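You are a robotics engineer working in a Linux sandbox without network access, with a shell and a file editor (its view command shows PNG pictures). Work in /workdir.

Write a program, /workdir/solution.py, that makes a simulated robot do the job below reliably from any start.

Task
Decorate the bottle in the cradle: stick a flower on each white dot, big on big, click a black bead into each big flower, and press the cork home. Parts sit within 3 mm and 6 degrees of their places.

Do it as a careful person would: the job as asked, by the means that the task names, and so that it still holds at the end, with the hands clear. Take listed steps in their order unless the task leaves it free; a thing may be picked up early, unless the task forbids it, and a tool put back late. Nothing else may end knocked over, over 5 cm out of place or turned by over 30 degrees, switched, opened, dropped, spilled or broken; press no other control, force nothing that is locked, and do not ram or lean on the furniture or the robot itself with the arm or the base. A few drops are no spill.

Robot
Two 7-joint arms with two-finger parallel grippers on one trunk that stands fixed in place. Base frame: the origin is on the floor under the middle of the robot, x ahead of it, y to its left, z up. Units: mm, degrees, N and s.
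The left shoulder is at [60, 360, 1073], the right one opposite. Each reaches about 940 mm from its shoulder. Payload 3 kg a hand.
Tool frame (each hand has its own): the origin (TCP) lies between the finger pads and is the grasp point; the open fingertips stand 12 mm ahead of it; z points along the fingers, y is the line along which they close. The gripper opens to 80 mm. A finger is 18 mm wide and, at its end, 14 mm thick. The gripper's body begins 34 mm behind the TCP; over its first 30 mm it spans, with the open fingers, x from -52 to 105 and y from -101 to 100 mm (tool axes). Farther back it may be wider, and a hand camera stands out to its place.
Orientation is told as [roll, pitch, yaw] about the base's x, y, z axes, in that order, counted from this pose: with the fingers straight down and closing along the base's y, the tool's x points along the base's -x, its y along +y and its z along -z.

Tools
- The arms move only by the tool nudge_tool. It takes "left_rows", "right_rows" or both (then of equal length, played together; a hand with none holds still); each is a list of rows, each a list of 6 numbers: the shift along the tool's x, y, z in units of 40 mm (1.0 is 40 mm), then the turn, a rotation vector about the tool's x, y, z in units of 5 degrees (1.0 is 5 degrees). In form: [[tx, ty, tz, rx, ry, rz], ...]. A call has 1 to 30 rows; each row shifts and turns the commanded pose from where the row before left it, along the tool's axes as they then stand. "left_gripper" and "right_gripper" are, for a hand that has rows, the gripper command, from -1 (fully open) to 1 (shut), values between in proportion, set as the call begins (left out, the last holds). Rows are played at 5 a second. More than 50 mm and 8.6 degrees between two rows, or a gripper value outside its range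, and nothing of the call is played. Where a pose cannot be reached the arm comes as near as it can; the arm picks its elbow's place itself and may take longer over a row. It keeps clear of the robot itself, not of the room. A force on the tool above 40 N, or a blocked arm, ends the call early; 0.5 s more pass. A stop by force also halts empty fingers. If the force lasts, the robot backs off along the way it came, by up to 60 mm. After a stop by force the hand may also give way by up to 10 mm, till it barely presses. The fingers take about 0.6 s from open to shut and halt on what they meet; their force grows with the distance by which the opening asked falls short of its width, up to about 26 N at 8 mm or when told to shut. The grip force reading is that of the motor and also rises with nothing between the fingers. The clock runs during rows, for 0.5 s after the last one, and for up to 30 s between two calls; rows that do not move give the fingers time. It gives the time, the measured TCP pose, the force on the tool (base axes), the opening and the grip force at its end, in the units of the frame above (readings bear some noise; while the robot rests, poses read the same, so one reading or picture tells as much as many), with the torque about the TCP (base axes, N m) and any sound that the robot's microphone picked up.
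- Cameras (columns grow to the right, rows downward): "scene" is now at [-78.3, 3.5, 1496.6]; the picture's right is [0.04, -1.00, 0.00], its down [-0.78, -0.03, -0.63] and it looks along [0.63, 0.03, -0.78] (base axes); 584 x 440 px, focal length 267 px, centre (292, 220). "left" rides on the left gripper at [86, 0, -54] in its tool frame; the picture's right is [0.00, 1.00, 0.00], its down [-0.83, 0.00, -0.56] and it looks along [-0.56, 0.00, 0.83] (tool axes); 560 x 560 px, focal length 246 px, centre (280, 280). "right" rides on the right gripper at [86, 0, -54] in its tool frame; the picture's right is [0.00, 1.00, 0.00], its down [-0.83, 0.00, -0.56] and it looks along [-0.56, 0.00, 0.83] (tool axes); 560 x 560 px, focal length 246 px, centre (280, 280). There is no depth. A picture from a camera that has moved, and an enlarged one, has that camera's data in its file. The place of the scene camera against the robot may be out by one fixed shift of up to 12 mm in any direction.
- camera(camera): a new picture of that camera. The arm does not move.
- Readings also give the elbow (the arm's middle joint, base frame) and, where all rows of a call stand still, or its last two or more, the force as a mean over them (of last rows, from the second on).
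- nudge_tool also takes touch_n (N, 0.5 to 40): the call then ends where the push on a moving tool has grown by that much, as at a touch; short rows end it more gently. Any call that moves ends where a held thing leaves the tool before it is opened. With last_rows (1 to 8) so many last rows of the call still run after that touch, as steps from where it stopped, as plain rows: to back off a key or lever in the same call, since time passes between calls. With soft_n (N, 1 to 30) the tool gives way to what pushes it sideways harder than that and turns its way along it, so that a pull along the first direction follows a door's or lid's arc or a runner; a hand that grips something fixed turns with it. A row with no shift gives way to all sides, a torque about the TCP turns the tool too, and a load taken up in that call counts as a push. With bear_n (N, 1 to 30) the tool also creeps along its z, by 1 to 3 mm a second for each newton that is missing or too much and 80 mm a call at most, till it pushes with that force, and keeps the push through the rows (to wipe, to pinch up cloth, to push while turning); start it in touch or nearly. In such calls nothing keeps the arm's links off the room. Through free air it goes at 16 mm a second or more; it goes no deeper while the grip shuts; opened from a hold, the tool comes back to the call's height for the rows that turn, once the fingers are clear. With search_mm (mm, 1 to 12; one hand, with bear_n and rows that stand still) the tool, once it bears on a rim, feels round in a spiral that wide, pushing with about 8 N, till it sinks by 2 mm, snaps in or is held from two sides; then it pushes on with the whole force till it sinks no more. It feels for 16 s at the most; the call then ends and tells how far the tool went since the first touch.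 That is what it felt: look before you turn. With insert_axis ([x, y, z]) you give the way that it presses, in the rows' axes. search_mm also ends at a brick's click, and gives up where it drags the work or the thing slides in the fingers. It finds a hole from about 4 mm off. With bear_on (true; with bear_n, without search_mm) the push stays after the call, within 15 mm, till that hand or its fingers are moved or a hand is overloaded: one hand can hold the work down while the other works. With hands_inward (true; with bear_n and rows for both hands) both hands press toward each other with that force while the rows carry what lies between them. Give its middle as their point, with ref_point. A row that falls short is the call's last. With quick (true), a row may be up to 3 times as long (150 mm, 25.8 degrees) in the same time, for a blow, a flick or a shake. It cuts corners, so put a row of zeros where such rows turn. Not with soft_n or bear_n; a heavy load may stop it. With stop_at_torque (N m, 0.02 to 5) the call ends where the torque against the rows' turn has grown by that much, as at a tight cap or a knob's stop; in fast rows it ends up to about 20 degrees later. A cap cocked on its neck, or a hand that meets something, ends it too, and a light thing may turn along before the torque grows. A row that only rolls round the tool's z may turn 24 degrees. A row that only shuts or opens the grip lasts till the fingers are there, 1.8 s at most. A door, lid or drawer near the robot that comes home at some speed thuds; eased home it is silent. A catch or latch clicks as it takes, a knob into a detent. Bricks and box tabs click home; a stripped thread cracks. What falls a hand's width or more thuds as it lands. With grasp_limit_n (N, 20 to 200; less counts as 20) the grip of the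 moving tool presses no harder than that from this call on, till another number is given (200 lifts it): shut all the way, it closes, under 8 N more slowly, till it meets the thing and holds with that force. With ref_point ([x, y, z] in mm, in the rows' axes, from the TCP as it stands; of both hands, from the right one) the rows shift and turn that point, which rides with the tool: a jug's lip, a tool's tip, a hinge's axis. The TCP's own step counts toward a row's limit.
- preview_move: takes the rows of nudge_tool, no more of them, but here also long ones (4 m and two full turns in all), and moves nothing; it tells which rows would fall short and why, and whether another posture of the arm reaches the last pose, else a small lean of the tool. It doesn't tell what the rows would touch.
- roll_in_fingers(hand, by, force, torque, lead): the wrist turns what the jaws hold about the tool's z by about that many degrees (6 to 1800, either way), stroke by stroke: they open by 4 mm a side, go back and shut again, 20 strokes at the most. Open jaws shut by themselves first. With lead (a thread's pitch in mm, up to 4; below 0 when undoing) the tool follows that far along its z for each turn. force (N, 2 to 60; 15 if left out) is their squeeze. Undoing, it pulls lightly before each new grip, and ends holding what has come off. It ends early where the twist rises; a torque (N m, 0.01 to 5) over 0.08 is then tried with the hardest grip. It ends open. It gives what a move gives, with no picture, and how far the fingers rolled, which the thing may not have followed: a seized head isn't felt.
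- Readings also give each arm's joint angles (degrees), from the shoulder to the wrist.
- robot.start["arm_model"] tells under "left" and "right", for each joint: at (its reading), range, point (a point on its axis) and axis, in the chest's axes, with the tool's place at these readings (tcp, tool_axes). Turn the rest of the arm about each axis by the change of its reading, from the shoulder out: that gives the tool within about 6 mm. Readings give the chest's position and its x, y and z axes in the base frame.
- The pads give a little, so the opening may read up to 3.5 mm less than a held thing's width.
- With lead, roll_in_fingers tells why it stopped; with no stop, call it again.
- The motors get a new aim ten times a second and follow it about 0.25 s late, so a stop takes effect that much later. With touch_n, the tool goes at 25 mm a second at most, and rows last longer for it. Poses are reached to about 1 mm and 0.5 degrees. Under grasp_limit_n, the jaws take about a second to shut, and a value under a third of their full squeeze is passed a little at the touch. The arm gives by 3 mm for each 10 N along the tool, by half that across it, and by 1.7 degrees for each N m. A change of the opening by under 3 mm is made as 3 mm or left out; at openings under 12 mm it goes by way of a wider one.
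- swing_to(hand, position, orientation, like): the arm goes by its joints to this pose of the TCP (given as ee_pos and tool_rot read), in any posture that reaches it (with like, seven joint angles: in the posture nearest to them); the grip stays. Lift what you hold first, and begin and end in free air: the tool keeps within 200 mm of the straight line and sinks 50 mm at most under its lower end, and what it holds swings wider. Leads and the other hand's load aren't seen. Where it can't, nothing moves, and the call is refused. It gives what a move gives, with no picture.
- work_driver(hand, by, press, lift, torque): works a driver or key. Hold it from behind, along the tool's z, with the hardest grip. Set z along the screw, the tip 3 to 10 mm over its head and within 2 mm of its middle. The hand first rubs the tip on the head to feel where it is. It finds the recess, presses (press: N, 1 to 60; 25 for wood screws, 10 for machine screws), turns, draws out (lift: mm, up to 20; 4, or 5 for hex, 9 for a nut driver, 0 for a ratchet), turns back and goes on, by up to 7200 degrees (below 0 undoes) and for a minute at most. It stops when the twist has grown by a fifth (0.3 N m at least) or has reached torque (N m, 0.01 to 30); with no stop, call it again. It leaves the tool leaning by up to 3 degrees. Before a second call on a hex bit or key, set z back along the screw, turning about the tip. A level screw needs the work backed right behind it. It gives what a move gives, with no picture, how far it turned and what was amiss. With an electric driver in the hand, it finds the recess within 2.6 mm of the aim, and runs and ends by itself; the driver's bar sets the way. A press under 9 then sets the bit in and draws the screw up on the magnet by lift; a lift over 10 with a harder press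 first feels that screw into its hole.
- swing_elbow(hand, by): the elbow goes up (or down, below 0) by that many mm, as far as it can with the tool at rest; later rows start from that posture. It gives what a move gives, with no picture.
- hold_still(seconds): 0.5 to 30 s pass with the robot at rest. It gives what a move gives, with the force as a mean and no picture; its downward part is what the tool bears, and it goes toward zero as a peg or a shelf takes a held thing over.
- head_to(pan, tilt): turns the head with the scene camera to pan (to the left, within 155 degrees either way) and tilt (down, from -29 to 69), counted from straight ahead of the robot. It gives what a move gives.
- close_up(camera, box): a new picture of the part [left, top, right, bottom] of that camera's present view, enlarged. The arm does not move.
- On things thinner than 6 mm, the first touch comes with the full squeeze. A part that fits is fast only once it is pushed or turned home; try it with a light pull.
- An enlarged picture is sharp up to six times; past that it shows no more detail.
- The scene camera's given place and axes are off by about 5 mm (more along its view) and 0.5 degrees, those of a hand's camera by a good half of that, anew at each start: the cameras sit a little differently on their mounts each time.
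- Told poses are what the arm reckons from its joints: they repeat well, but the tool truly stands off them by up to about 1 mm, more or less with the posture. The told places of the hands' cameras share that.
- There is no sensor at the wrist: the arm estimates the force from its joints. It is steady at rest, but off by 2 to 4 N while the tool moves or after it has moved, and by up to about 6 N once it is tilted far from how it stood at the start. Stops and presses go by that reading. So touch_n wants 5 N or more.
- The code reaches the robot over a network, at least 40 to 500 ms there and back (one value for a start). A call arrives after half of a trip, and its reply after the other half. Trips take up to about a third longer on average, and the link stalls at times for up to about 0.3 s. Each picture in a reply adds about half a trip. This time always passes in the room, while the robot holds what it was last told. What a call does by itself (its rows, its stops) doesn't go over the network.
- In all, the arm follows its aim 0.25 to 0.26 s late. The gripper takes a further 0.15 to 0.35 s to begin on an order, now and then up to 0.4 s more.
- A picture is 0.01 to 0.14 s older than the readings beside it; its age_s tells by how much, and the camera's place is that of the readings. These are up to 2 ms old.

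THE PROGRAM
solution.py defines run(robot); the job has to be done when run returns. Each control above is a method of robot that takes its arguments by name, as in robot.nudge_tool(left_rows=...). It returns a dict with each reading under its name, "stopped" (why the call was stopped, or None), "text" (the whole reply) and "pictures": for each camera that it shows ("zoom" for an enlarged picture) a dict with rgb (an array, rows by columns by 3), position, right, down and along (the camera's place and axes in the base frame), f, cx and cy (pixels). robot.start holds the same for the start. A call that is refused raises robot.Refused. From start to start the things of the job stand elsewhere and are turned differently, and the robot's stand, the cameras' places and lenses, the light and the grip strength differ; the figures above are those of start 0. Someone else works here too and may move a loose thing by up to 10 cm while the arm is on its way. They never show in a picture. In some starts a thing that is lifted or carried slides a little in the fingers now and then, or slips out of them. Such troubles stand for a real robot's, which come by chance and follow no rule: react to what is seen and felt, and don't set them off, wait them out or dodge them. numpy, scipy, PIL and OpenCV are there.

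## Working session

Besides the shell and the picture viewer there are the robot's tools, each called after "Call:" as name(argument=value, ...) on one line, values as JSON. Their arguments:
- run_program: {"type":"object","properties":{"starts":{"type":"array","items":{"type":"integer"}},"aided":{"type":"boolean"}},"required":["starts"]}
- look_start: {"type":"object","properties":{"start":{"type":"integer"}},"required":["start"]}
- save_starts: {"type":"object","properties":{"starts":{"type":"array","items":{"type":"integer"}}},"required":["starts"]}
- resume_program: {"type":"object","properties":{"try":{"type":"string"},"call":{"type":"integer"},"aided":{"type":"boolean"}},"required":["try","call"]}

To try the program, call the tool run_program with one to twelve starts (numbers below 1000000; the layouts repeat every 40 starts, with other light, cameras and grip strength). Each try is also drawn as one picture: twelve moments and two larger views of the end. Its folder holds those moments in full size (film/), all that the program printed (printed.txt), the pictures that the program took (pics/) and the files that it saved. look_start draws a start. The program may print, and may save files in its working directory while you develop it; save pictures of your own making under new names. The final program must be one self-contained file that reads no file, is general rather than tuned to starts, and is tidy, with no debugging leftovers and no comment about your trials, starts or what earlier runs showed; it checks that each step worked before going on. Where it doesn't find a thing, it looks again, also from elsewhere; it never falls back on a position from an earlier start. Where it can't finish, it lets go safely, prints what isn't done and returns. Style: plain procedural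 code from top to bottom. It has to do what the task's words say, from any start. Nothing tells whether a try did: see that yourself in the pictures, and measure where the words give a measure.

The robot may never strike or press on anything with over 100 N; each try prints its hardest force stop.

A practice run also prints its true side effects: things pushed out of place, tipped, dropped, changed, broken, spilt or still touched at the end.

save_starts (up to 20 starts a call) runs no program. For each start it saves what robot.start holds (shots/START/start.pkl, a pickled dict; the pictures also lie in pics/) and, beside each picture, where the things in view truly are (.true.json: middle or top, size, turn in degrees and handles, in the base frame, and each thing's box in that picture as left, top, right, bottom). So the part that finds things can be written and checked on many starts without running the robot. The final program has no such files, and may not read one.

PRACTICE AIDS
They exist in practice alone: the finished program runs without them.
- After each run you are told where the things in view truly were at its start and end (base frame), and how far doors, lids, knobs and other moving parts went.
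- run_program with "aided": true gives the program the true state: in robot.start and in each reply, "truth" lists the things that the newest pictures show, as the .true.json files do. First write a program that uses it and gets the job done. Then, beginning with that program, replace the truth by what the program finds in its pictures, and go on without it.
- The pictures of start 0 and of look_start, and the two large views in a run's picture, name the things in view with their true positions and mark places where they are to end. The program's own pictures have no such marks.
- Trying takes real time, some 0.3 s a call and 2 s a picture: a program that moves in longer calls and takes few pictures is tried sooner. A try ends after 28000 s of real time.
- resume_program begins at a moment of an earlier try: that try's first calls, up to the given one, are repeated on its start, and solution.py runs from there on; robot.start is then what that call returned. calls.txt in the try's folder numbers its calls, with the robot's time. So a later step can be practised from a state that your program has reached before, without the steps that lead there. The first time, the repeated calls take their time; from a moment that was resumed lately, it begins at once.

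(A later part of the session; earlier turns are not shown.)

```bash
cd /workdir; cat src/c_vision.py src/d_shapes.py src/e_bottle.py
```

```text
# ---------------------------------------------------------------- pictures

def as_view(picture, camera):
    """A picture with the place and axes of its camera, corrected by the calibration."""
    axes = np.array([picture["right"], picture["down"], picture["along"]]).T
    view = {"rgb": picture["rgb"], "f": picture["f"], "mid": np.r_[picture["cx"], picture["cy"]],
            "eye": np.array(picture["position"]), "axes": axes, "camera": camera}
    if camera in HANDS:
        view.update(pose=state[camera]["pose"], opening=state[camera]["opening"])
        view = remounted(view, state[camera]["mount"])
    return view


def remounted(view, mount):
    """The view after a shift and a turn of its camera on the mount, and a shift in the room."""
    eye = view["eye"] + view["axes"] @ mount[:3] + mount[6:]
    return dict(view, eye=eye, axes=view["axes"] @ turn(mount[3:6]))


def pixels_of(view, points):
    seen = (points - view["eye"]) @ view["axes"]
    return view["mid"] + view["f"] * seen[..., :2] / seen[..., 2:]


def rays_of(view, pixels):
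    flat = (np.asarray(pixels, float) - view["mid"]) / view["f"]
    return np.concatenate([flat, np.ones_like(flat[..., :1])], -1) @ view["axes"].T


def on_level(view, pixels, height):
    """Where the pixels lie on a level plane."""
    rays = rays_of(view, pixels)
    return view["eye"] + rays * (height - view["eye"][2]) / rays[..., 2:]


def scale_at(view, point):
    """Pixels for each mm at a point."""
    return view["f"] / ((point - view["eye"]) @ view["axes"][:, 2])


def picture(camera):
    return as_view(state["robot"].camera(camera=camera)["pictures"][camera], camera)


def enlarged(camera, middle, half, size=(560, 560)):
    """An enlarged picture of a square about a pixel."""
    half = int(np.clip(half, size[0] / 12 + 1, min(size) / 2))
    left, top = np.clip(np.round(middle).astype(int) - half, 0, np.array(size) - 2 * half).tolist()
    reply = state["robot"].close_up(camera=camera, box=[left, top, left + 2 * half, top + 2 * half])
    return as_view(reply["pictures"]["zoom"], camera)


def close_up(hand, point, radius):
    """An enlarged picture, from the hand's camera, of what lies within a radius of a point."""
    arm = state[hand]
    tool = axes_of(arm["pose"])
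    axes = np.c_[[0, 1, 0], np.cross(CAMERA_SIGHT, [0, 1, 0]), CAMERA_SIGHT]
    lens = state["robot"].start["pictures"][hand]
    view = remounted({"eye": arm["pose"][:3] + tool @ CAMERA_PLACE, "axes": tool @ axes,
                      "f": lens["f"], "mid": np.r_[lens["cx"], lens["cy"]]}, arm["mount"])
    return enlarged(hand, pixels_of(view, point), 1.1 * radius * scale_at(view, point))


def face(hand, point, distance, sights=(-UP,), aside=0):
    """Bring the hand's camera to face a point, looking so many degrees aside of the sights."""
    aim = CAMERA_PLACE + CAMERA_SIGHT * distance
    poses = np.array([pose_with(point, aim, 0, pitch, yaw)
                      for pitch in range(-30, 46, 15) for yaw in range(-240, 241, 20)])
    poses = poses[clearance(poses, 80, obstacles()) > 20]
    if not len(poses):
        return False
    apart = np.min([angle_between(axes_of(poses) @ CAMERA_SIGHT, sight) for sight in sights], 0)
    hidden = screened(point + revolved([(9, 3)], 6), carried(poses, CAMERA_PLACE[None])).mean(1)
    cost = strain(hand, poses) + effort(hand, poses) + np.abs(apart - aside) / 12 + 3 * hidden
    make_room_for(hand)
    return any(travel(hand, poses[k], 80) for k in cheapest(cost, 15))


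def smooth_colours(view, blur=1.0):
    """Red, green and blue of a picture, with the grain taken out."""
    return cv2.GaussianBlur(view["rgb"].astype(np.float32), (0, 0), blur).transpose(2, 0, 1)


def blobs(mask, least):
    """The connected patches of a mask, largest first, each as an array of pixels."""
    count, labels, stats, _ = cv2.connectedComponentsWithStats(mask.astype(np.uint8))
    order = [k for k in 1 + np.argsort(-stats[1:, 4]) if stats[k, 4] >= least]
    return [np.argwhere(labels == k)[:, ::-1] + 0.5 for k in order[:60]]


def filled(view, pixels, grow=0):
    """A mask of the hull round these pixels, grown by so many pixels."""
    mask = np.zeros(view["rgb"].shape[:2], np.uint8)
    hull = cv2.convexHull(np.clip(pixels, -5000, 5000).astype(np.int32))
    cv2.fillConvexPoly(mask, hull, 1)
    if grow >= 1:
        cv2.polylines(mask, [hull], True, 1, int(2 * grow))
    return mask > 0


def sample(image, pixels):
    grid = (pixels - 0.5).astype(np.float32)
    return cv2.remap(image, grid[..., 0], grid[..., 1], cv2.INTER_LINEAR,
                     borderMode=cv2.BORDER_REPLICATE)


def find_circle(view, image, centre, radius, reach, surface=np.asarray):
    """The rim of a disc, level or laid on a surface, that is brighter than its surroundings.

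    Gives its centre, its radius and the share of the rim that was seen.
    """
    angles = np.linspace(0, 2 * np.pi, 60, endpoint=False)
    spokes = np.c_[np.cos(angles), np.sin(angles)]
    oval = np.c_[np.cos(2 * angles), np.sin(2 * angles)]
    for reach in (reach, reach / 2, reach / 4):
        radii = np.linspace(radius - reach, radius + reach, 61)
        flat = spokes[:, None] * radii[:, None]
        shades = sample(image, pixels_of(view, surface(centre + flat @ np.eye(2, 3))))
        drops = cv2.GaussianBlur(-np.gradient(shades, axis=1), (0, 1), 2)
        rim = flat[np.arange(len(flat)), drops.argmax(1)]
        fit = least_squares(lambda x: np.linalg.norm(rim - x[:2], axis=1) - x[2] - oval @ x[3:],
                            [0, 0, radius, 0, 0], loss="cauchy", f_scale=reach / 10)
        centre, radius = centre + np.r_[fit.x[:2], 0], fit.x[2]
    limit = 0.1 + 0.6 / scale_at(view, centre)
    return centre, radius, np.mean((np.abs(fit.fun) < limit) & (drops.max(1) > 0))


# ---------------------------------------------------------------- shapes

def revolved(profile, count=24):
    """Points round the z axis for a profile of (radius, z)."""
    angles = np.linspace(0, 2 * np.pi, count, endpoint=False)
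    return np.array([[r * np.cos(a), r * np.sin(a), z] for r, z in profile for a in angles])


def flower_shape(spread, length, width):
    """Five oval petals with rounded tops, the first one along x."""
    profile = [(0.92, -4.5), (1, -2), (0.99, 2.1), (0.86, 3.6), (0.55, 4.5)]
    petal = revolved(profile) * [length, width, 1] + [spread, 0, 0]
    petal = np.vstack([petal, revolved([(2, -4.5), (2, 4.5)], 10)])
    return [petal @ turn(UP * 72 * k).T for k in range(5)]


def bottle_shape():
    """The flat bottle on its side, in the bench frame."""
    rings = [(-52, 22, 18), (-48, 34, 20), (-38, 46.5, 22), (-24, 51.5, 22), (94, 47.5, 22),
             (100, 45, 20), (102.5, 40, 16)]
    angles = np.linspace(0, 2 * np.pi, 40, endpoint=False)
    across, high = [np.sign(w) * np.abs(w) ** 0.5 for w in (np.cos(angles), np.sin(angles))]
    body = [np.c_[np.full(len(angles), u), across * v, high * z] for u, v, z in rings]
    neck = revolved([(13.5, -102), (15, -100), (17.5, -86)])[:, [2, 0, 1]]
    return [np.vstack(body), neck]


# A shape is a list of convex pieces. A part has its origin in the middle of the band where it
# is gripped, and goes in along its -z.
HEADS = {"bead": [(5.35, -3.9), (5.8, -3.3), (5.8, 3.5), (3.4, 6)],
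         "cork": [(14.5, -9.5), (15.9, -8.5), (15.9, 7.5), (13.8, 9.5)]}
SHAPES = {
    "big": flower_shape(8.7, 5.25, 5.45),
    "small": flower_shape(5.35, 3.65, 3.55),
    "bead": [revolved(HEADS["bead"]), revolved([(1.5, -9.9), (2.25, -8.6), (2.25, -3)])],
    "cork": [revolved(HEADS["cork"]), revolved([(8.5, -25.5), (10.5, -23), (10.5, -9)])],
    "bottle": bottle_shape()}
COMPASS = np.array([[np.cos(a), np.sin(a)] for a in np.arange(48) * np.pi / 24])


def points_of(part):
    return np.vstack(SHAPES[part["kind"]]) @ part["axes"].T + part["centre"]


def radius_of(part):
    return SHAPES[part["kind"]][0][:, 0].max()


def top_of(part):
    return part["centre"] + part["axes"][:, 2] * SHAPES[part["kind"]][0][:, 2].max()


def tilt_of(part):
    return angle_between(part["axes"][:, 2], UP)


def outline_of(view, pixels):
    """How far a patch of pixels reaches in each direction of the picture."""
    hull = cv2.convexHull(pixels.astype(np.float32))[:, 0]
    ends = hull[(hull @ COMPASS.T).argmax(0)]
    inside = ((ends > 2) & (ends < np.array(view["rgb"].shape[1::-1]) - 2)).all(1)
    return {"view": view, "reach": (ends * COMPASS).sum(1) + 0.3, "use": inside}


def fit_shape(part, outlines, shift=(50, 50, 50), twist=(0.01, 0.01, 90), soft=1):
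    """Move a part till it fills its outlines.

    `shift` and `twist` tell how far it may be off along and about each axis of the room.
    The result has a "misfit" in mm.
    """
    def moved(x):
        return dict(part, centre=part["centre"] + x[:3], axes=turn(x[3:]) @ part["axes"])

    def misses(x):
        points = points_of(moved(x))
        return np.concatenate([
            line["use"] * ((pixels_of(line["view"], points) @ COMPASS.T).max(0) - line["reach"])
            / scale_at(line["view"], part["centre"]) for line in outlines])

    def residuals(x):
        errors = misses(x)
        return np.r_[errors / (1 + (errors / soft) ** 2) ** 0.25, x / np.r_[shift, twist]]

    x = least_squares(residuals, np.full(6, 0.01), x_scale=[1, 1, 1, 5, 5, 5], max_nfev=30).x
    return dict(moved(x), misfit=np.abs(misses(x)).mean())


# ---------------------------------------------------------------- the bottle and the cameras

def blue_patches(view, least):
    red, green, blue = smooth_colours(view)
    mask = (blue > 1.6 * red + 12) & (blue > 1.2 * green)
    return blobs(cv2.morphologyEx(mask.astype(np.uint8), cv2.MORPH_CLOSE, np.ones((3, 3))), least)


def white_patches(view, patch):
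    """The white patches that lie within a blue one."""
    red, green, blue = smooth_colours(view)
    body = filled(view, patch)
    white = body & (red > 0.72 * blue) & (blue > 0.8 * red) & (red > 0.5 * np.median(blue[body]))
    return blobs(white, max(6, len(patch) / 400))


def dot_count(view, patch):
    """How many filled ellipses of white a blue patch has."""
    count = 0
    for spot in white_patches(view, patch):
        long, short = np.sqrt(np.linalg.eigvalsh(np.cov(spot.T)))[::-1]
        count += long < 3 * short and abs(len(spot) / (4 * np.pi * long * short) - 1) < 0.05
    return count


def fit_bottle(view, patch):
    """The level bottle that best fills a blue patch."""
    ray = rays_of(view, patch.mean(0))
    distance = view["f"] * np.sqrt(15000 / filled(view, patch).sum())
    guesses = [{"kind": "bottle", "centre": view["eye"] + ray * distance, "axes": turn(UP * yaw)}
               for yaw in range(0, 360, 45)]
    fits = [fit_shape(guess, [outline_of(view, patch)], (500,) * 3, (0.01, 0.01, 500), soft=2)
            for guess in guesses]
    return min(fits, key=lambda fit: fit["misfit"])


def find_bottle():
    """Look round with the head for the blue bottle that has white dots."""
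    robot = state["robot"]
    pan, tilt = robot.start["head pan, tilt"]
    for aim in [None, (pan - 20, tilt), (pan + 20, tilt), (0, 35), (0, 65), (-45, 50), (45, 50)]:
        if aim:
            robot.head_to(pan=aim[0], tilt=aim[1])
        scene = picture("scene")
        size = scene["rgb"].shape[1::-1]
        for patch in blue_patches(scene, 80)[:5]:
            view = enlarged("scene", patch.mean(0), 0.7 * np.ptp(patch, axis=0).max(), size)
            for body in blue_patches(view, 3000)[:2]:
                if dot_count(view, body) >= 3:
                    bottle = fit_bottle(view, body)
                    if bottle["misfit"] < 4:
                        return bottle
    raise Trouble("the bottle with the white dots was not found")


def dots_in(view, patch, height):
    """Centre and radius of each white dot that a view shows, on a level plane."""
    red = smooth_colours(view)[0]
    dots = []
    for spot in white_patches(view, patch):
        points = on_level(view, spot, height)
        radius = np.sqrt(2 * points[:, :2].var(0).sum())
        if 4 < radius < 14:
            centre, radius, seen = find_circle(view, red, points.mean(0), radius, 2.5)
            if seen > 0.7:
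                dots.append((centre, radius))
    return dots


def paint_level(across):
    """The height of the bottle's rounded top, so far from its middle line."""
    return 22.4 * (1 - np.abs(across / 50) ** 3.5) ** (1 / 3.5)


def on_paint(points):
    """The places on the bottle's top that lie under or over these points."""
    bottle = state["bottle"]
    across = ((points - bottle["centre"]) @ bottle["axes"][:, 1]).clip(-45, 45)
    return points * [1, 1, 0] + np.multiply.outer(bottle["centre"][2] + paint_level(across), UP)


def paint_plan(view, bottle):
    """The paint on the bottle's top, drawn to scale from a view, and how much of it shows."""
    top = np.dstack([PLAN_U, PLAN_V, paint_level(PLAN_V)]) @ bottle["axes"].T + bottle["centre"]
    pixels = pixels_of(view, top)
    hidden = hidden_by_hand(view).copy()
    for part in fitted():
        hidden |= filled(view, pixels_of(view, points_of(part)), 2.5 * scale_at(view, part["centre"]))
    red, green, blue = [sample(colour, pixels) for colour in true_colours(view)]
    shows = ((sample(hidden.astype(np.float32), pixels) == 0) & (red < 1.5 * blue + 10)
             & ((pixels > 2) & (pixels < len(hidden) - 2)).all(2)
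             & ((top - view["eye"]) @ view["axes"][:, 2] > 20))
    return np.clip((green + 2) / (blue + 2), 0.3, 1.1), cv2.erode(shows.astype(np.float32), np.ones((5, 5)))


def by_its_paint(bottle, view):
    """The bottle, shifted and turned till its paint lies where the view shows it."""
    def detail(image, shows, blur):
        fine, coarse = [cv2.GaussianBlur(image * shows, (0, 0), width)
                        / (cv2.GaussianBlur(shows, (0, 0), width) + 1e-4) for width in (blur, 4 * blur)]
        return (fine - coarse) / (np.std((fine - coarse)[shows > 0]) + 1e-6)

    for blur in (6, 6, 3, 3, 1.5, 1.5, 1.5):
        paint, shows = paint_plan(view, bottle)
        if shows.mean() < 0.05:
            raise Trouble("the paint of the bottle is not in sight")
        now, bare = detail(paint, shows, blur), detail(state["paint"], shows, blur)
        along_v, along_u = np.gradient((now + bare) / 2, PLAN_V[:, 0], PLAN_U[0])
        slopes = np.dstack([along_u, along_v, np.radians(PLAN_U * along_v - PLAN_V * along_u)])[shows > 0]
        errors = (bare - now)[shows > 0]
        u, v, yaw = np.linalg.solve(slopes.T @ slopes + np.eye(3), slopes.T @ errors)
        bottle = dict(bottle, centre=bottle["centre"] + bottle["axes"] @ [u, v, 0],
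                      axes=turn(UP * yaw) @ bottle["axes"])
    return dict(bottle, match=np.mean((now * bare)[shows > 0]))


def notch_pixels(view):
    """The two black notches between the shut finger pads, or None."""
    shade = cv2.GaussianBlur(np.log(view["rgb"].mean(2) + 6), (0, 0), 3)
    pits = np.minimum(*[cv2.morphologyEx(shade, cv2.MORPH_BLACKHAT, np.ones(size))
                        for size in ((1, 25), (25, 1))])
    spots = blobs(pits > max(0.2, 0.4 * pits.max()), 12)
    spots = [(spot.mean(0), sample(pits, spot.mean(0)[None, None])[0, 0]) for spot in spots]
    expected = pixels_of(view, view["pose"][:3] + PAD_NOTCHES @ axes_of(view["pose"]).T)
    apart = expected[1, 1] - expected[0, 1]
    pairs = [(depth_a * depth_b, np.array([a, b])) for a, depth_a in spots for b, depth_b in spots
             if abs(a[0] - b[0]) < 8 and 0.82 < (b[1] - a[1]) / apart < 1.25]
    return max(pairs, key=lambda pair: pair[0])[1] if pairs else None


def calibration_views(hand):
    """Views of the bottle from above and from well-spread sides."""
    views = []
    for aside in (0, 38, 38, 38):
        sights = [view["axes"][:, 2] for view in views] or [-UP]
        if face(hand, from_bench(UP * BOTTLE_TOP), 230, sights, aside):
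            views.append(close_up(hand, from_bench([0, 0, 0]), 135))
    return views


def calibrate(hand):
    """Find how the hand's camera truly sits, and with it the bottle and its dots."""
    arm = state[hand]
    arm["mount"] = np.zeros(9)
    views = calibration_views(hand)
    if len(views) < 2:
        return False
    set_opening(hand, 0)
    shut = enlarged(hand, [280, 380], 55)
    notches = notch_pixels(shut)
    views = [view for view in views if blue_patches(view, 3000)]
    patches = [blue_patches(view, 3000)[0] for view in views]
    if len(views) < 2:
        return False
    offset = np.mean([view["pose"][:3] + axes_of(view["pose"]) @ CAMERA_PLACE - view["eye"]
                      for view in views + [shut]], 0)

    outlines = [outline_of(view, patch) for view, patch in zip(views, patches)]
    bottle = fit_shape(state["bench"], outlines)
    height = bottle["centre"][2] + BOTTLE_TOP
    dots, sightings = [], []
    for view, patch in zip(views, patches):
        for centre, radius in dots_in(view, patch, height):
            near = [k for k, dot in enumerate(dots) if np.linalg.norm(dot[0] - centre) < 16]
            if not near:
                dots.append((centre, radius))
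            sightings.append((view, pixels_of(view, centre), near[0] if near else len(dots) - 1))

    def residuals(x):
        mount = np.r_[x[:6], offset]
        centres = np.c_[x[7:].reshape(-1, 2), np.full(len(dots), x[6])]
        errors = [(pixels_of(remounted(view, mount), centres[k]) - pixel) / scale_at(view, centres[k])
                  for view, pixel, k in sightings]
        if notches is not None:
            marks = shut["pose"][:3] + PAD_NOTCHES @ axes_of(shut["pose"]).T
            errors += list(3 * (pixels_of(remounted(shut, mount), marks) - notches)
                           / scale_at(shut, marks[0]))
        return np.r_[np.ravel(errors), x[:3] / 30, x[3:6]]

    if len(sightings) < 8:
        return False
    x = np.r_[np.zeros(6), height, np.ravel([dot[0][:2] for dot in dots])]
    x = least_squares(residuals, x, loss="soft_l1", f_scale=0.5).x
    if np.median(np.abs(residuals(x))) > 0.6:
        return False
    arm["mount"] = np.r_[x[:6], offset]
    outlines = [dict(line, view=remounted(line["view"], arm["mount"])) for line in outlines]
    bottle["centre"][2] = x[6] - BOTTLE_TOP
    bottle = fit_shape(bottle, outlines, (50, 50, 0.01))
    print(hand, 'misfit', bottle["misfit"])  # DEV
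    if bottle["misfit"] > 1.5:
        return False
    state["bench"] = state["bottle"] = arm["bench"] = bottle
    arm["dots"] = [{"centre": np.r_[x[7 + 2 * k:9 + 2 * k], x[6]], "radius": dot[1]}
                   for k, dot in enumerate(dots) if sum(s[2] == k for s in sightings) >= 2]
    white = np.median([view["rgb"][int(pixel[1]), int(pixel[0])] for view, pixel, _ in sightings], 0)
    arm["white"] = white / white[1]
    print(hand, 'mount', arm["mount"].round(2), 'res %.2f' % np.median(np.abs(residuals(x))), 'n', len(sightings), notches is not None, 'bench', arm["bench"]["centre"].round(1), 'yaw %.2f' % np.degrees(np.arctan2(*arm["bench"]["axes"][1::-1, 0])), 'misfit %.2f' % arm["bench"]["misfit"])  # DEV
    return True
```

```bash
cd /workdir; cat src/f_parts.py src/g_find.py
```

```text
# ---------------------------------------------------------------- seeing the parts

def true_colours(view):
    """Red, green and blue of a hand camera's picture, without the camera's colour cast."""
    white = state[view["camera"]]["white"].astype(np.float32)
    return smooth_colours(view, 1.2) / white[:, None, None] + 2


def shade_of(view, family):
    """A picture in which parts of a family are darker than what lies round them."""
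    if family not in view:
        red, green, blue = true_colours(view)
        if family == "rims":
            shade = 0.25 * np.sqrt(np.dstack([red, green, blue]))
        elif family == "flower":
            shade = 3 * np.clip(blue / green + np.abs(red / green - 1.12) / 2, 0.3, 1)
        elif family == "bead":
            shade = 0.35 * np.sqrt(np.abs(red - blue) + np.abs(red - green) + 0.5 * green)
        else:
            shade = (5 * np.clip(green / red, 0.72, 0.86) + 0.8 * np.log(green)
                     + 2 * np.clip(blue / red - 1.3, 0, 1))
        view[family] = shade
    return view[family]


def hidden_by_hand(view):
    """A mask of the fingers and the gripper's body in a hand camera's picture."""
    if "hidden" not in view:
        inner = view["opening"] / 2
        boxes = [block([-30, 33], [-100, 100], [-60, -33], 0)]
        for side in (-1, 1):
            boxes.append(block([-9.5, 9.5], side * (inner + np.array([0, 15])), [-8, 12.5], 0))
            boxes.append(block([-12, 12], side * (inner + np.array([0, 30])), [-34, -8], 0))
        corners = [view["pose"][:3] + box[:, :3] @ axes_of(view["pose"]).T for box in boxes]
        view["hidden"] = np.any([filled(view, pixels_of(view, box), 3) for box in corners], 0)
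    return view["hidden"]


def silhouette(part, view):
    """Points of a part that lie on its outline in a view, and the outward normals there."""
    points, normals = [], []
    covered = hidden_by_hand(view).astype(np.uint8)
    for piece in SHAPES[part["kind"]][:1 if part.get("sunk") else None]:
        piece = piece @ part["axes"].T + part["centre"]
        flat = pixels_of(view, piece)
        hull = cv2.convexHull(flat.astype(np.float32), returnPoints=False)[:, 0]
        cv2.fillConvexPoly(covered, np.round(8 * flat[hull] - 4).astype(np.int32), 1, shift=3)
        loop = np.r_[hull, hull[0]]
        run = np.r_[0, np.linalg.norm(np.diff(flat[loop], axis=0), axis=1).cumsum()]
        marks = np.arange(0, run[-1], 0.6 * scale_at(view, part["centre"]))
        points.append(np.transpose([np.interp(marks, run, piece[loop, k]) for k in range(3)]))
        rim = pixels_of(view, points[-1])
        normals.append(unit(np.roll(rim, -1, 0) - np.roll(rim, 1, 0))[:, ::-1] * [1, -1])
    points, normals = np.vstack(points), np.vstack(normals)
    covered[[0, -1]] = covered[:, [0, -1]] = 1
    beside = (pixels_of(view, points) + 3 * normals).astype(int).clip(0, len(covered) - 1)
    free = (covered[beside[:, 1], beside[:, 0]] == 0) & ~screened(points, view["eye"])
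    return points[free], normals[free]


def rims(part, view):
    """Points on the round edges of a bead's or cork's head that face a view, and normals there."""
    profile = np.array(HEADS[part["kind"]])
    sides = np.diff(np.vstack([profile[0] * [0, 1], profile, profile[-1] * [0, 1]]), axis=0)
    faces = revolved(unit(sides[:, ::-1] * [1, -1]), 60).reshape(-1, 60, 3) @ part["axes"].T
    points = revolved(profile, 60).reshape(-1, 60, 3) @ part["axes"].T + part["centre"]
    sights = unit(view["eye"] - points)
    facing = np.maximum((faces[:-1] * sights).sum(2), (faces[1:] * sights).sum(2)) > 0.05
    flat = pixels_of(view, points)
    normals = unit(np.roll(flat, -1, 1) - np.roll(flat, 1, 1))[..., ::-1] * [1, -1]
    at = flat.astype(int).clip(0, len(view["rgb"]) - 1)
    free = facing & ~hidden_by_hand(view)[at[..., 1], at[..., 0]]
    return points[free], normals[free]


def edges_near(part, view, reach):
    """For each point of the outline: how far outside it the picture's edge lies, and how clear
    that edge is; and how the point moves outward with each shift and turn of the part."""
    by_rims = part.get("gripped") and part["kind"] in HEADS
    points, normals = rims(part, view) if by_rims else silhouette(part, view)
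    if len(points) < 3:
        return np.zeros(0), np.zeros(0), np.zeros((0, 6))
    offsets = np.arange(-reach - 0.3, reach + 0.31, 0.1)
    across = normals[:, None] * offsets[:, None] * scale_at(view, part["centre"])
    shades = sample(shade_of(view, "rims" if by_rims else FAMILY[part["kind"]]),
                    pixels_of(view, points)[:, None] + across)
    shades = cv2.GaussianBlur(shades, (0, 1), 1.5)
    rises = shades[:, 6:] - shades[:, :-6]
    if by_rims:
        rises = np.linalg.norm(rises, axis=2)
    elif part["kind"] == "bead":
        rises = np.maximum(rises, -0.5 * rises)
    best = (rises * (1 - 0.5 * (offsets[3:-3] / reach) ** 2)).argmax(1)
    clear = np.clip(rises[np.arange(len(best)), best] / 0.3, 0, 1)
    sights = (points - view["eye"]) @ view["axes"]
    slant = -(normals * sights[:, :2]).sum(1) / sights[:, 2]
    outward = np.c_[normals, slant] @ view["axes"].T
    levers = np.radians(np.cross(points - part["centre"], outward))
    return offsets[3:-3][best], clear, np.c_[outward, levers]


def fit_part(part, views, doubt=(5, 5, 5, 30, 30, 30), axes=np.eye(6), reaches=(3, 2.4, 1.8, 1.2, 0.8, 0.6)):
    """Move a part till its outline lies on the edges in the views.

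    `doubt` tells how far it may be off along and about the given axes. The result has a
    "match", the share of its outline that is borne out by an edge, and tells if it is "shown".
    """
    basis = axes * doubt
    moved = np.zeros(6)
    for reach in reaches:
        found = [edges_near(part, view, reach) for view in views]
        misses, clear, slopes = [np.concatenate(column) for column in zip(*found)]
        slopes, change = slopes @ basis, np.zeros(6)
        for _ in range(3):
            weights = 3 * clear / (1 + (3 * (misses - slopes @ change) / reach) ** 2) / reach
            change = np.linalg.solve((slopes.T * weights) @ slopes + np.eye(6),
                                     (slopes.T * weights) @ misses - moved)
        moved += change
        step = basis @ change
        part = dict(part, centre=part["centre"] + step[:3], axes=turn(step[3:]) @ part["axes"])
    agreement = clear * np.exp(-((misses - slopes @ change) / 0.25) ** 2)
    return dict(part, match=agreement.sum() / max(len(agreement), 20), shown=len(agreement) > 25)


# ---------------------------------------------------------------- finding the parts

def ring_of(image, radius, count):
    """The image as it is at points on a ring round each pixel."""
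    shifts = np.round(revolved([(radius, 0)], count)[:, :2]).astype(int)
    return [np.roll(image, shift, (0, 1)) for shift in shifts]


def peaks(strength, least, apart):
    """Row, column and strength of the peaks of an image that lie well apart."""
    strength, found = strength.copy(), []
    while strength.max() > least and len(found) < 12:
        row, column = np.unravel_index(strength.argmax(), strength.shape)
        found.append((row, column, strength.max()))
        cv2.circle(strength, (int(column), int(row)), int(apart(strength.max())), 0, -1)
    return found


def sightings(view, middle, half):
    """Rough guesses at the parts that a view shows in a square about a point."""
    steps = np.arange(-half, half + 1.0)
    plan = to_bench(middle) + np.dstack(np.meshgrid(steps, steps, [0]))
    plan[..., 2] = ground_under(plan, [TABLE, BOARD, BOTTLE[1]]) + 5.5
    grid = from_bench(plan)
    pixels = pixels_of(view, grid)
    bottle = points_of(state["bottle"])
    behind_bottle = filled(view, pixels_of(view, np.vstack([bottle, bottle + UP * 8])))
    seen = (np.isfinite(ground_under(plan, WORK_AREA)) & (gap_beside(plan, DARK_GAP) > 0)
            & ((pixels > 0) & (pixels < len(view["rgb"]))).all(2)
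            & ((grid - view["eye"]) @ view["axes"][:, 2] > 0)
            & (sample(hidden_by_hand(view).astype(np.float32), pixels) == 0)
            & ((sample(behind_bottle.astype(np.float32), pixels) == 0) | (plan[..., 2] > 0)))

    def plan_of(image):
        return sample(cv2.GaussianBlur(image, (0, 0), 0.3 * scale_at(view, middle)), pixels)

    def depth_of(mask, gaps):
        disc = cv2.getStructuringElement(cv2.MORPH_ELLIPSE, (gaps, gaps))
        whole = cv2.morphologyEx(np.pad(mask & seen, 9).astype(np.uint8), cv2.MORPH_CLOSE, disc)
        return cv2.GaussianBlur(cv2.distanceTransform(whole, cv2.DIST_L2, 5), (0, 0), 1)[9:-9, 9:-9]

    dark = cv2.morphologyEx(plan_of(shade_of(view, "bead")), cv2.MORPH_OPEN, np.ones((3, 3)))
    inner = np.percentile(ring_of(dark, 2, 4) + ring_of(dark, 4, 8), 70, axis=0)
    contrast = cv2.GaussianBlur(np.percentile(ring_of(dark, 9.5, 16), 30, axis=0) / inner, (0, 0), 1)
    red, green, blue = colours = np.array([cv2.blur(plan_of(c), (4, 4)) for c in true_colours(view)])
    black = seen & (colours.max(0) < 1.35 * colours.min(0)) & (dark < 2.6)
    brown = (green < 0.8 * red) & (blue < 0.9 * green)
    found = [("big" if depth > 8 else "small", row, column, depth / 4) for row, column, depth
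             in peaks(depth_of(plan_of(shade_of(view, "flower")) < 1.4, 9), 3.2, lambda depth: 1.6 * depth + 4)]
    found += [("bead", *peak) for peak in peaks(contrast * black, 1.12, lambda _: 11)]
    found += [("cork", row, column, depth / 6) for row, column, depth
              in peaks(depth_of(brown, 3), 6, lambda _: 40)]
    return [{"kind": kind, "centre": grid[row, column], "axes": np.eye(3), "sure": sure}
            for kind, row, column, sure in found]


def gap_between(a, b):
    return np.linalg.norm((a["centre"] - b["centre"])[:2])


def alike(a, b, within):
    return FAMILY[a["kind"]] == FAMILY[b["kind"]] and gap_between(a, b) < within


def forget(*parts):
    state["loose"] = [other for other in state["loose"] if not any(other is part for part in parts)]


def look_over(hand, point, half, distance):
    """Look down at a square of the bench and note the loose parts in it."""
    if face(hand, point, distance):
        for part in sightings(close_up(hand, point, 1.15 * half), point, half):
            same = [known for known in state["loose"] + fitted()
                    if alike(part, known, max(10, radius_of(known)))]
            if all(known["sure"] < part["sure"] for known in same):
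                forget(*same)
                state["loose"].append(part)


def nearest_hand(point):
    return min(state["hands"], key=lambda hand: np.linalg.norm(point - SHOULDERS[hand]))


def survey(rows, half, distance):
    """Look over the bench afresh, square by square."""
    state["loose"] = []
    points = [from_bench([u, v, BOARD_TOP]) for u in np.arange(-350 + half, 500, 1.3 * half) for v in rows]
    for hand in state["hands"]:
        for point in points:
            if nearest_hand(point) == hand:
                look_over(hand, point, half, distance)


def relief(flower, view):
    """How deeply the face that the view shows is grooved: the glued underside is smooth."""
    height = 4.4 * np.sign((view["eye"] - flower["centre"]) @ flower["axes"][:, 2])
    rings = revolved([(share * radius_of(flower), height) for share in (0.35, 0.45, 0.55)], 72)
    pixels = pixels_of(view, rings @ flower["axes"].T + flower["centre"]).reshape(3, 72, 2)
    shades = sample(np.log(smooth_colours(view, 1.5).sum(0) + 1), pixels)
    return np.abs(np.fft.rfft(shades)[:, 5:21:5]).mean() / 36


def right_way_up(hand, flower, views):
    """The flower with its axis pointing out of its grooved face."""
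    def slant(view):
        return 90 - abs(90 - angle_between(view["eye"] - flower["centre"], flower["axes"][:, 2]))

    for side in (1, -1):
        if min(map(slant, views)) > 50 and face(hand, flower["centre"], 170, [side * flower["axes"][:, 2]]):
            views = views + [close_up(hand, flower["centre"], 26)]
            flower = fit_part(flower, views)
    view = min(views, key=slant)
    top_shows = (view["eye"] - flower["centre"]) @ flower["axes"][:, 2] > 0
    if slant(view) < 60 and top_shows != (relief(flower, view) > 0.007):
        flower = fit_part(dict(flower, axes=flower["axes"] @ turn([180, 0, 0])), views)
    return flower


def best_fit(kinds, centre, views):
    """The part, of these kinds and however it lies about a point, that best matches the views."""
    guesses = []
    for kind in kinds:
        if FAMILY[kind] == "flower":
            lies = [(0, 0, spin) for spin in (0, 24, 48)]
            lies += [(way, tilt, spin) for tilt in (40, 90) for way in range(0, 360, 60) for spin in (0, 36)]
        else:
            lies = [(way, tilt, 0) for tilt in (90, 135) for way in range(0, 360, 30)]
            lies += [(0, 0, 0), (0, 180, 0)]
        guesses += [{"kind": kind, "centre": centre, "axes": axes}
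                    for axes in Rotation.from_euler("ZXZ", lies, degrees=True).as_matrix()]
    wide = 6 if kinds == ["cork"] else 3
    fits = [fit_part(guess, views, reaches=(wide, wide, 2, 1)) for guess in guesses]
    fits = [fit_part(fit, views, reaches=(1.6, 1.2, 0.8, 0.6))
            for fit in sorted(fits, key=lambda fit: -fit["match"])[:6]]
    return max(fits, key=lambda fit: fit["match"])


def meeting_point(views, points):
    """Where the sight lines from the views through the points come closest together."""
    flats = [np.eye(3) - np.outer(*[unit(point - view["eye"])] * 2) for view, point in zip(views, points)]
    flats.append(0.02 * np.eye(3))
    return np.linalg.solve(sum(flats), sum(flat @ point for flat, point in zip(flats, points + points[:1])))


def rested(part):
    """The part, set level and on the ground under it where it nearly is so already."""
    axis, tilt = part["axes"][:, 2], tilt_of(part)
    even = 90 * round(tilt / 90)
    if abs(tilt - even) < 8:
        part = dict(part, axes=turn(unit(np.cross(UP, axis)) * (even - tilt)) @ part["axes"])
    lowest = to_bench(points_of(part))[:, 2].min()
    gap = ground_under(to_bench(part["centre"]), GROUND) - lowest
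    return dict(part, centre=part["centre"] + UP * (0.6 * gap if abs(gap) < 3 else 0))


def inspect(part):
    """Look closely, from two sides, at what was sighted, and note how it truly lies."""
    hand = nearest_hand(part["centre"])
    spot, views, centres = part, [], []
    for aside in (0, 35):
        if face(hand, spot["centre"], 165, [view["axes"][:, 2] for view in views] or [-UP], aside):
            views.append(close_up(hand, spot["centre"], 40 if part["kind"] == "cork" else 28))
            near = [other for other in sightings(views[-1], spot["centre"], 40) if alike(other, spot, 18)
                    and not any(alike(other, done, 7) for done in fitted())]
            if not near and not centres:
                break
            spot = min(near, key=lambda other: gap_between(other, spot), default=spot)
            centres.append(spot["centre"])
    forget(part)
    if len(centres) < 2:
        return None
    kinds = [kind for kind in FAMILY if FAMILY[kind] == FAMILY[part["kind"]]]
    part = best_fit(kinds, meeting_point(views, centres), views)
    log('fit', part)  # DEV
    if part["match"] < 0.48 or any(alike(part, done, 7) for done in fitted()):
        return None
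    if FAMILY[part["kind"]] == "flower":
        part = right_way_up(hand, part, views)
    forget(*[other for other in state["loose"] if alike(other, part, 12)])
    state["loose"].append(dict(rested(part), sure=9))
    return state["loose"][-1]


def neighbours_of(part):
    """The loose parts that lie close by a part, nearest first, freshly measured."""
    def near():
        return [other for other in state["loose"] if other is not part and gap_between(other, part) < 60]

    forget(*near())
    look_over(nearest_hand(part["centre"]), part["centre"], 70, 165)
    measured = [inspect(other) for other in near() if other["sure"] > SURE]
    return sorted(filter(None, measured), key=lambda other: gap_between(other, part))


def find(kind, near):
    """A loose part of this kind, freshly measured; the bench is searched again if need be.

    Things that could not be gripped are passed over, till it is clear that there are no others.
    """
    def doubt(part):
        return (np.linalg.norm(part["centre"] - near) + 1000 * (part["kind"] != kind)
                + 20000 * max(0, SURE - part["sure"]))

    for search in [None, ([-40], 150, 330), ([-115, 70], 100, 230), ([-150, -30, 90], 85, 200)]:
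        if search:
            survey(*search)
        for _ in range(7):
            hopes = [part for part in state["loose"] if FAMILY[part["kind"]] == FAMILY[kind]
                     and (part["kind"] == kind or "match" not in part)
                     and not any(alike(part, other, 25) for other in state["passed over"])]
            if not hopes:
                break
            rough = min(hopes, key=doubt)
            part = inspect(rough)
            if part and part["kind"] == kind:
                return part
            if not part and rough["sure"] > SURE:
                look_over(nearest_hand(rough["centre"]), rough["centre"], 125, 280)
                forget(*[other for other in state["loose"] if alike(other, rough, 4)])
    state["passed over"] = []
    raise Trouble(f"no loose {NAMES[kind]} was found")
```

```bash
cd /workdir; cat src/h_plan.py dev/tools.py dev/ex23.py dev/full.py
```

```text
# ---------------------------------------------------------------- planning

def in_hand(part, pose):
    """A part of the room in the frame of the tool."""
    axes = axes_of(pose)
    return dict(part, centre=(part["centre"] - pose[:3]) @ axes, axes=axes.T @ part["axes"])


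def in_room(held, pose):
    axes = axes_of(pose)
    return dict(held, centre=pose[:3] + axes @ held["centre"], axes=axes @ held["axes"])


def width_of(held):
    return np.ptp(points_of(held)[:, 1])


def shortfall(kind, centres, axes):
    """How far short of its seat a held part must stay to keep the fingertips off the work."""
    corners = block([-PAD_HALF_WIDTH, PAD_HALF_WIDTH], [0], [FINGERTIP, -6], 0)[:, :3]
    ahead = (centres * axes).sum(-1) - (axes @ corners.T).min(-1)
    return np.maximum(0, ahead - SHOULDER[kind] + 0.7)


def wound(poses):
    """The poses at each winding of the wrist, and for each the row that it came from."""
    poses = np.c_[poses[:, :5], (poses[:, 5] + 180) % 360 - 180]
    every = np.vstack([poses + [0, 0, 0, 0, 0, turns * 360] for turns in (0, -1, 1)])
    keep = np.abs(every[:, 5]) < 275
    return every[keep], np.tile(np.arange(len(poses)), 3)[keep]


def pose_costs(hand, poses, openings, columns):
    """What speaks against each pose: nearness of obstacles, strain, and the way there."""
    costs = np.full(len(poses), np.inf)
    for opening in np.unique(openings):
        rows = np.flatnonzero(np.broadcast_to(openings, len(poses)) == opening)
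        rows = rows[clearance(poses[rows], opening, columns) > 0.2]
        if len(rows):
            gaps = clearance(poses[rows] + np.r_[4 * UP, 0, 0, 0], opening, columns)
            costs[rows] = 3 * np.exp(-gaps / 2)
    free = np.isfinite(costs)
    if free.any():
        costs[free] += strain(hand, poses[free]) + effort(hand, poses[free]) / 4
    return costs


def grips(hand, part, to_fit):
    """Poses in which the fingers would hold the part, with an opening and a cost for each.

    A grip `to_fit` has to be square to the part and to leave its lower end free.
    """
    kind, axis = part["kind"], part["axes"][:, 2]
    across = part["axes"][:, 0] if abs(axis[2]) > 0.98 else np.cross(UP, axis)
    first = np.degrees(np.arctan2(across[1], across[0])) - 90
    rolls = (0, -10, 10, -20, 20, -30, 30) if kind == "cork" else (0,)
    angles = np.array([[0, 0, 0, roll, pitch, first + yaw] for roll in rolls
                       for pitch in range(-35, 51, 5) for yaw in range(0, 360, 9)])
    skew = np.degrees(np.arcsin(np.abs(axes_of(angles)[:, :, 1] @ axis).clip(0, 1)))
    keep = skew < (10 if to_fit else 91 if kind == "bead" else 35)
    angles, skew = angles[keep], skew[keep]
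    axes = axes_of(angles)
    spans = np.einsum("pi,ni->np", points_of(part) - part["centre"], axes[:, :, 1])
    widths = np.ptp(spans, axis=1)
    openings = np.ceil(widths / 2) * 2 + 5
    middles = part["centre"] + axes[:, :, 1] * (spans.max(1) + spans.min(1))[:, None] / 2
    forward = unit(np.cross(axes[:, :, 1], UP))
    columns = [column for column in obstacles(part) if gap_beside(to_bench(part["centre"]), column) < 60]
    tips = np.array([np.vstack([fingertips(opening), fingertips(width - 1)])[:, :3]
                     for opening, width in zip(openings, widths)]) @ axes.transpose(0, 2, 1)
    lying = np.einsum("nij,i->nj", axes, axis)
    patch = block(*[size * np.array([-1, 0, 1]) for size in CONTACT[kind]], [0], 0)[:, :2]
    patch = (patch[:, :1] * lying[:, None, ::2]
             + patch[:, 1:] * unit(lying[:, None, 2::-2] * [1, -1] + 1e-9))
    best, poses = np.full(len(angles), np.inf), angles.copy()
    for offset in np.arange(-7.5, 8, 1.5):
        places = middles - axes[:, :, 2] * (2 if kind == "cork" else 5) + forward * offset
        points = to_bench(places[:, None] + tips)
        least = (ground_under(points, columns, 1.2) + 0.7 - points[..., 2]).max(1).clip(0)
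        for lift in (0, 0.7, 1.5, 2.5):
            lifted = places + np.outer(least + lift, UP)
            centres = np.einsum("nij,ni->nj", axes, part["centre"] - lifted)
            touches = centres[:, None, ::2] + patch
            margins = np.minimum(PAD_HALF_WIDTH - np.abs(touches[..., 0]), FINGERTIP - touches[..., 1])
            hold = np.clip(margins / 3 + 0.5, 0, 1).mean(1)
            short = shortfall(kind, centres, lying) * to_fit
            costs = 6 * (1 - hold) + 0.02 * np.abs(centres[:, 0]) + 0.6 * short + 0.05 * lift
            costs[(hold < 0.4) | (short > MAY_STOP_SHORT[kind] - 0.05)] = np.inf
            poses[costs < best, :3] = lifted[costs < best]
            best = np.minimum(best, costs)
    best += np.minimum(skew, 25) / 6 + np.abs(angles[:, 3]) / 15 + np.abs(angles[:, 4]) / 60
    if FAMILY[kind] == "flower":
        best += 1.5 * (widths - widths.min()) / (0.045 * widths.min())
    poses, rows = wound(poses[np.isfinite(best)])
    best, openings = best[np.isfinite(best)][rows], openings[np.isfinite(best)][rows]
    for side, pose in state["tried"]:
        apart = np.abs(poses - pose)
        best += (side == hand) * (0.7 + 1.5 * (apart[:, 4] < 8) + 1.5 * (apart.max(1) < 25))
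    return poses, openings, best + pose_costs(hand, poses, openings, obstacles(part))


def poses_about(centre, axis, point, pointing):
    """Poses, all round an axis of the room, that lay a point and a line of the tool on it."""
    first = Rotation.align_vectors([axis], [pointing])[0].as_matrix()
    axes = turn(np.outer(np.arange(0, 360, 6), axis)) @ first
    poses = np.c_[centre - axes @ point, angles_of(axes)]
    return wound(poses[(np.abs(poses[:, 3]) < 45) & (np.abs(poses[:, 4]) < 83)])[0]


def lookouts(poses, outward):
    """For each seated pose, one close by from which the camera sees the held part and its seat."""
    aside = np.cross(axes_of(poses)[:, :, 1], UP) * (22 + 0.4 * (poses[:, 4:5] - 30).clip(0))
    shifts = 22 * outward + (aside if outward[2] > 0.5 else 10 * outward + 6 * UP)
    return np.c_[poses[:, :3] + shifts, poses[:, 3:]]


def seatings(hand, held, seat, but=None, slack=0.8):
    """Poses in which the held part would sit in its seat, with a cost for each."""
    kind, pointing = held["kind"], unit(held["axes"][:, 2] * [1, 0, 1])
    short = shortfall(kind, held["centre"], pointing)
    outward = seat["axes"][:, 2]
    poses = poses_about(seat["centre"] + outward * (SHOULDER[kind] + short), outward, held["centre"], pointing)
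    costs = pose_costs(hand, poses + np.r_[slack * outward, 0, 0, 0], width_of(held) + 4, obstacles(but))
    free = np.isfinite(costs)
    if free.any():
        costs[free] += strain(hand, lookouts(poses[free], outward))
    return poses, costs + np.abs(poses[:, 3]) / 15


def layings(hand, held, but=None):
    """Poses that would lay the held part on a free spot of the board, ready for a better grip."""
    columns = [column for column in obstacles(but) if column not in (TABLE, BOARD, SHEET)]
    spots = block(np.arange(-180, 281, 20), np.arange(-100, 41, 20), [BOARD_TOP], 0)[:, :3]
    room = np.min([gap_beside(spots, column) for column in columns], 0)
    room = np.minimum(room, 25 + np.abs(gap_beside(spots, SHEET)))
    handy = np.abs(np.linalg.norm(from_bench(spots) - SHOULDERS[hand], axis=1) - 680)
    shared = np.max([np.linalg.norm(from_bench(spots) - place, axis=1) for place in SHOULDERS.values()], 0)
    spot = spots[np.argmax(6 * room.clip(max=50) - handy / 2 - (shared - 780).clip(0))]
    spot = from_bench([spot[0], spot[1], ground_under(spot, GROUND)])
    poses = np.array([pose_with(spot, held["centre"], 0, pitch, yaw)
                      for pitch in range(-35, 51, 5) for yaw in range(-260, 261, 20)])
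    bottoms = carried(poses, points_of(held))[..., 2].min(1)
    lowest = np.minimum(bottoms, carried(poses, fingertips(30)[:, :3])[..., 2].min(1))
    poses[:, 2] += spot[2] + 0.8 - lowest
    axes = axes_of(poses) @ held["axes"][:, 2]
    tilts = angle_between(axes, UP)
    if FAMILY[held["kind"]] == "flower":
        costs = np.where(tilts < 35, tilts / 15, 6 + np.abs(tilts - 88) / 8)
    else:
        way = from_bench([-1, 0, 0]) - from_bench([0, 0, 0]) if held["kind"] == "cork" else SHOULDERS[hand] - spot
        costs = np.abs(tilts - 90) / 10 + angle_between(axes * [1, 1, 0] + 1e-9, way * [1, 1, 0]) / 40
    costs += (bottoms - lowest) / 3
    rows = cheapest(costs, 150)
    return poses[rows], costs[rows] + pose_costs(hand, poses[rows], width_of(held) + 8, obstacles(but))


def touchings(hand, point, direction, columns):
    """Poses in which the shut fingertips would bear on a point, best first, each with its tip."""
    found = []
    for lean in (0, -15, 15, -30, 30, 45, 60, 75, -60, -75):
        pointing = turn([0, lean, 0]) @ UP
        tip = np.array([PAD_HALF_WIDTH * np.sign(lean), 0, FINGERTIP])
        poses = poses_about(point - direction, direction, tip, pointing)
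        if len(poses):
            costs = pose_costs(hand, poses, 0, columns) + abs(lean) / 30 + np.abs(poses[:, 3]) / 15
            found += [(cost, pose, tip) for cost, pose in zip(costs, poses)]
    return [found[k][1:] for k in cheapest([way[0] for way in found], 15)]


def plans(part, seat):
    """Ways to pick a part up, best first: to fit it in a seat or, with none, to lay it down anew."""
    found = []
    for hand in seat["hands"] if seat else state["hands"]:
        poses, openings, costs = grips(hand, part, seat is not None)
        onward = {}
        for k in cheapest(costs, 300):
            if len(found) > 5 and costs[k] > sorted(plan["cost"] for plan in found)[5]:
                break
            held = in_hand(part, poses[k])
            lean = round(np.degrees(np.arctan2(*held["axes"][::2, 2])) / 5)
            if lean not in onward:
                ends = seatings(hand, held, seat, part) if seat else layings(hand, held, part)
                onward[lean] = ends[1].min(initial=np.inf)
            if np.isfinite(onward[lean]):
                found.append({"hand": hand, "pose": poses[k], "opening": openings[k],
                              "cost": costs[k] + onward[lean]})
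    return sorted(found, key=lambda plan: plan["cost"])


import pickle, time
T0=time.time(); PAINT=[]; REL=[]; TR=[]; NP=[0]; EV=[]; WHY=[]
TN={'big resin flower':'big','small resin flower':'small','centre bead':'bead','bottle cork':'cork','stem-painted bottle':'bottle','flower project board':'board'}
def spy(robot):
    for name in ('camera','close_up'):
        def f(_g=getattr(robot,name),**k):
            r=_g(**k); NP[0]+=1
            if r.get('truth'): TR[:]=r['truth']
            return r
        setattr(robot,name,f)
def true_near(kind,c):
    T=[t for t in TR if FAMILY.get(TN.get(t['name']),TN.get(t['name']))==FAMILY.get(kind,kind)]
    return min(T,key=lambda t:np.linalg.norm(np.array(t['centre'])-c)) if T else None
def truth(kind,c):
    t=true_near(kind,c)
    if t: print('   TRUE',kind,((np.array(t['centre'])-c)@state['bench']['axes']).round(1),'tilt',t['tilt'],'yaw',t['yaw'])
def log(tag,part,plan=None,was=None,now=None,**k):
    s='  %s p%d %s %s tilt %.0f m %.2f'%(tag,NP[0],part['kind'],to_bench(part['centre']).round().astype(int),tilt_of(part),part.get('match',0))
    t=true_near(part['kind'],part['centre'])
    if plan:
        s='  %s %s %s op %d cost %.1f c %s'%(tag,plan['hand'],plan['pose'].round().astype(int),plan['opening'],plan['cost'],in_hand(part,plan['pose'])['centre'].round(1))
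    elif t: s+=' err %s tt %d'%((part['centre']-part['axes'][:,2]*{'bead':2,'cork':8}.get(part['kind'],0)-t['centre']).round(1),t['tilt'])
    if was: s+=' c %s d %s dang %.1f'%(now['centre'].round(1),(now['centre']-was['centre']).round(1),angle_between(now['axes'][:,2],was['axes'][:,2]))
    print(s,*['%s %s'%kv for kv in k.items()])
def heard(r):
    for line in r['text'].splitlines():
        if line.startswith('heard'): print('   SOUND',line[:100],r.get('heard'))
    if r['stopped'] and 'as much as was asked' not in r['stopped']: print('   STOP',r['stopped'])
def dump(tag,view,**k):
    v={a:b for a,b in view.items() if a not in ('flower','bead','cork','hidden','rgb','rims')}
    v['png']=cv2.imencode('.png',view['rgb'])[1]
    pickle.dump(dict(view=v,white=state[view['camera']]['white'],truth=list(TR),bench=state['bench'],**k),open('d_%03d_%s.pkl'%(NP[0],tag),'wb'))
def final_truth():
    T=[(TN.get(t['name']),t) for t in TR]
    b=[t for n,t in T if n=='bottle']
    if not b: return
    A=turn(UP*(b[0]['yaw']-90)); c=np.array(b[0]['centre'])
    D=np.array([(-14.3,-21.6),(31.8,-7.5),(-0.3,23.3),(66.6,-25.7),(46.6,27.3),(79.1,8.4)])
    out=[]
    for n,t in T:
        p=(np.array(t['centre'])-c)@A
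        if n=='cork': out.append('cork %s t%d y%d'%(p.round(1),t['tilt'],(t['yaw']-b[0]['yaw'])%360))
        elif n in('big','small','bead'): out.append('%s %.1f z%.0f t%d'%(n[:2],np.linalg.norm(D-p[:2],axis=1).min(),p[2],t['tilt']))
    say('FINAL '+', '.join(out))
def say(s):
    open('out.txt','a').write(s+'\n'); print('#',s)
def quiet():
    import builtins
    globals()['print']=lambda *a,**k: builtins.print(*a,**k,file=open('log.txt','a'))
def true_rel(part):
    f=true_near(part['kind'],part['centre']); b=true_near('bottle',part['centre'])
    if not f or not b: return np.full(3,np.nan)
    A=turn(UP*(b['yaw']-90))
    return state['bench']['axes']@((np.array(f['centre'])-b['centre'])@A)
robot_like=[9.5,-4,7,119,0,65,16]
def tilt_test():
    robot=state['robot']; h='left'
    def parse(tr):
        T=[(TN.get(t['name']),t) for t in tr]
        return [t for n,t in T if n=='bottle'][0],[(n,np.array(t['centre'])) for n,t in T if n in('big','small')]
    b,F=parse(TR); A=turn(UP*(b['yaw']-90)); c=np.array(b['centre'])
    for s in HANDS: attempt(park,s)
    before=[(n,(p-c)@A) for n,p in F]
    pivot=c+A@[102,0,-15]; grip=c+A@[-84,0,0]; v=A[:,1]
    yaw=b['yaw']-90; base=axes_of([0,0,0,0,0,yaw])
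    def pose(t):
        a=angles_of(turn(v*(t*0.5-10))@base); return np.r_[pivot+turn(v*t)@(grip-pivot)+UP*0.2*t,a]
    robot.swing_to(hand=h,position=shifted(pose(0),UP*220)[:3].tolist(),orientation=pose(0)[3:].tolist(),like=robot_like); note(robot.hold_still(seconds=0.5))
    go(h,[shifted(pose(0),UP*180)],opening=60); go(h,[shifted(pose(0),UP*40)]); go(h,[pose(0)],step=8)
    play(h,[STILL]*6,opening=0)
    print(state[h]['opening'],state[h]['pose'].round(),pose(0).round())
    for t in range(10,61,10):
        st=go(h,[pose(t-5),pose(t)],step=5); print(t,st,state[h]['opening'],state[h]['pose'].round(),pose(t).round(),state[h]['force'])
    robot.hold_still(seconds=3)
    tl=[t['tilt'] for t in robot.camera(camera='scene')['truth'] if TN.get(t['name']) in('bottle','big','small')]
    st2=go(h,[pose(t) for t in range(55,-1,-5)],step=10)
    set_opening(h,60); rise(h,120)
    go(h,[pose_with(c,CAMERA_PLACE+CAMERA_SIGHT*230,0,-30,yaw)],opening=80)
    b,F=parse(robot.camera(camera=h)['truth']); A=turn(UP*(b['yaw']-90)); c=np.array(b['centre'])
    after=np.array([(p-c)@A for n,p in F]).reshape(-1,3)
    say('TILT %s %s %s '%(st,st2,tl)+', '.join('%s v%.0f %s'%(n,p[1],'HELD' if np.linalg.norm(after-p,axis=1).min(initial=99)<3.5 else 'fell') for n,p in before if p[2]>20))
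real_run=run
def run(robot):
    spy(robot); quiet()
    real_run(robot)
    say('HOME %s tries %s real %d'%(''.join(str(int(s['home'])) for s in state['seats']),[s['tries'] for s in state['seats']],time.time()-T0))
    final_truth()
    attempt(tilt_test)
real_run=run
def run(robot):
    spy(robot); quiet()
    real_run(robot)
    say('HOME %s tries %s real %d'%(''.join(str(int(s['home'])) for s in state['seats']),[s['tries'] for s in state['seats']],time.time()-T0))
    final_truth()
```

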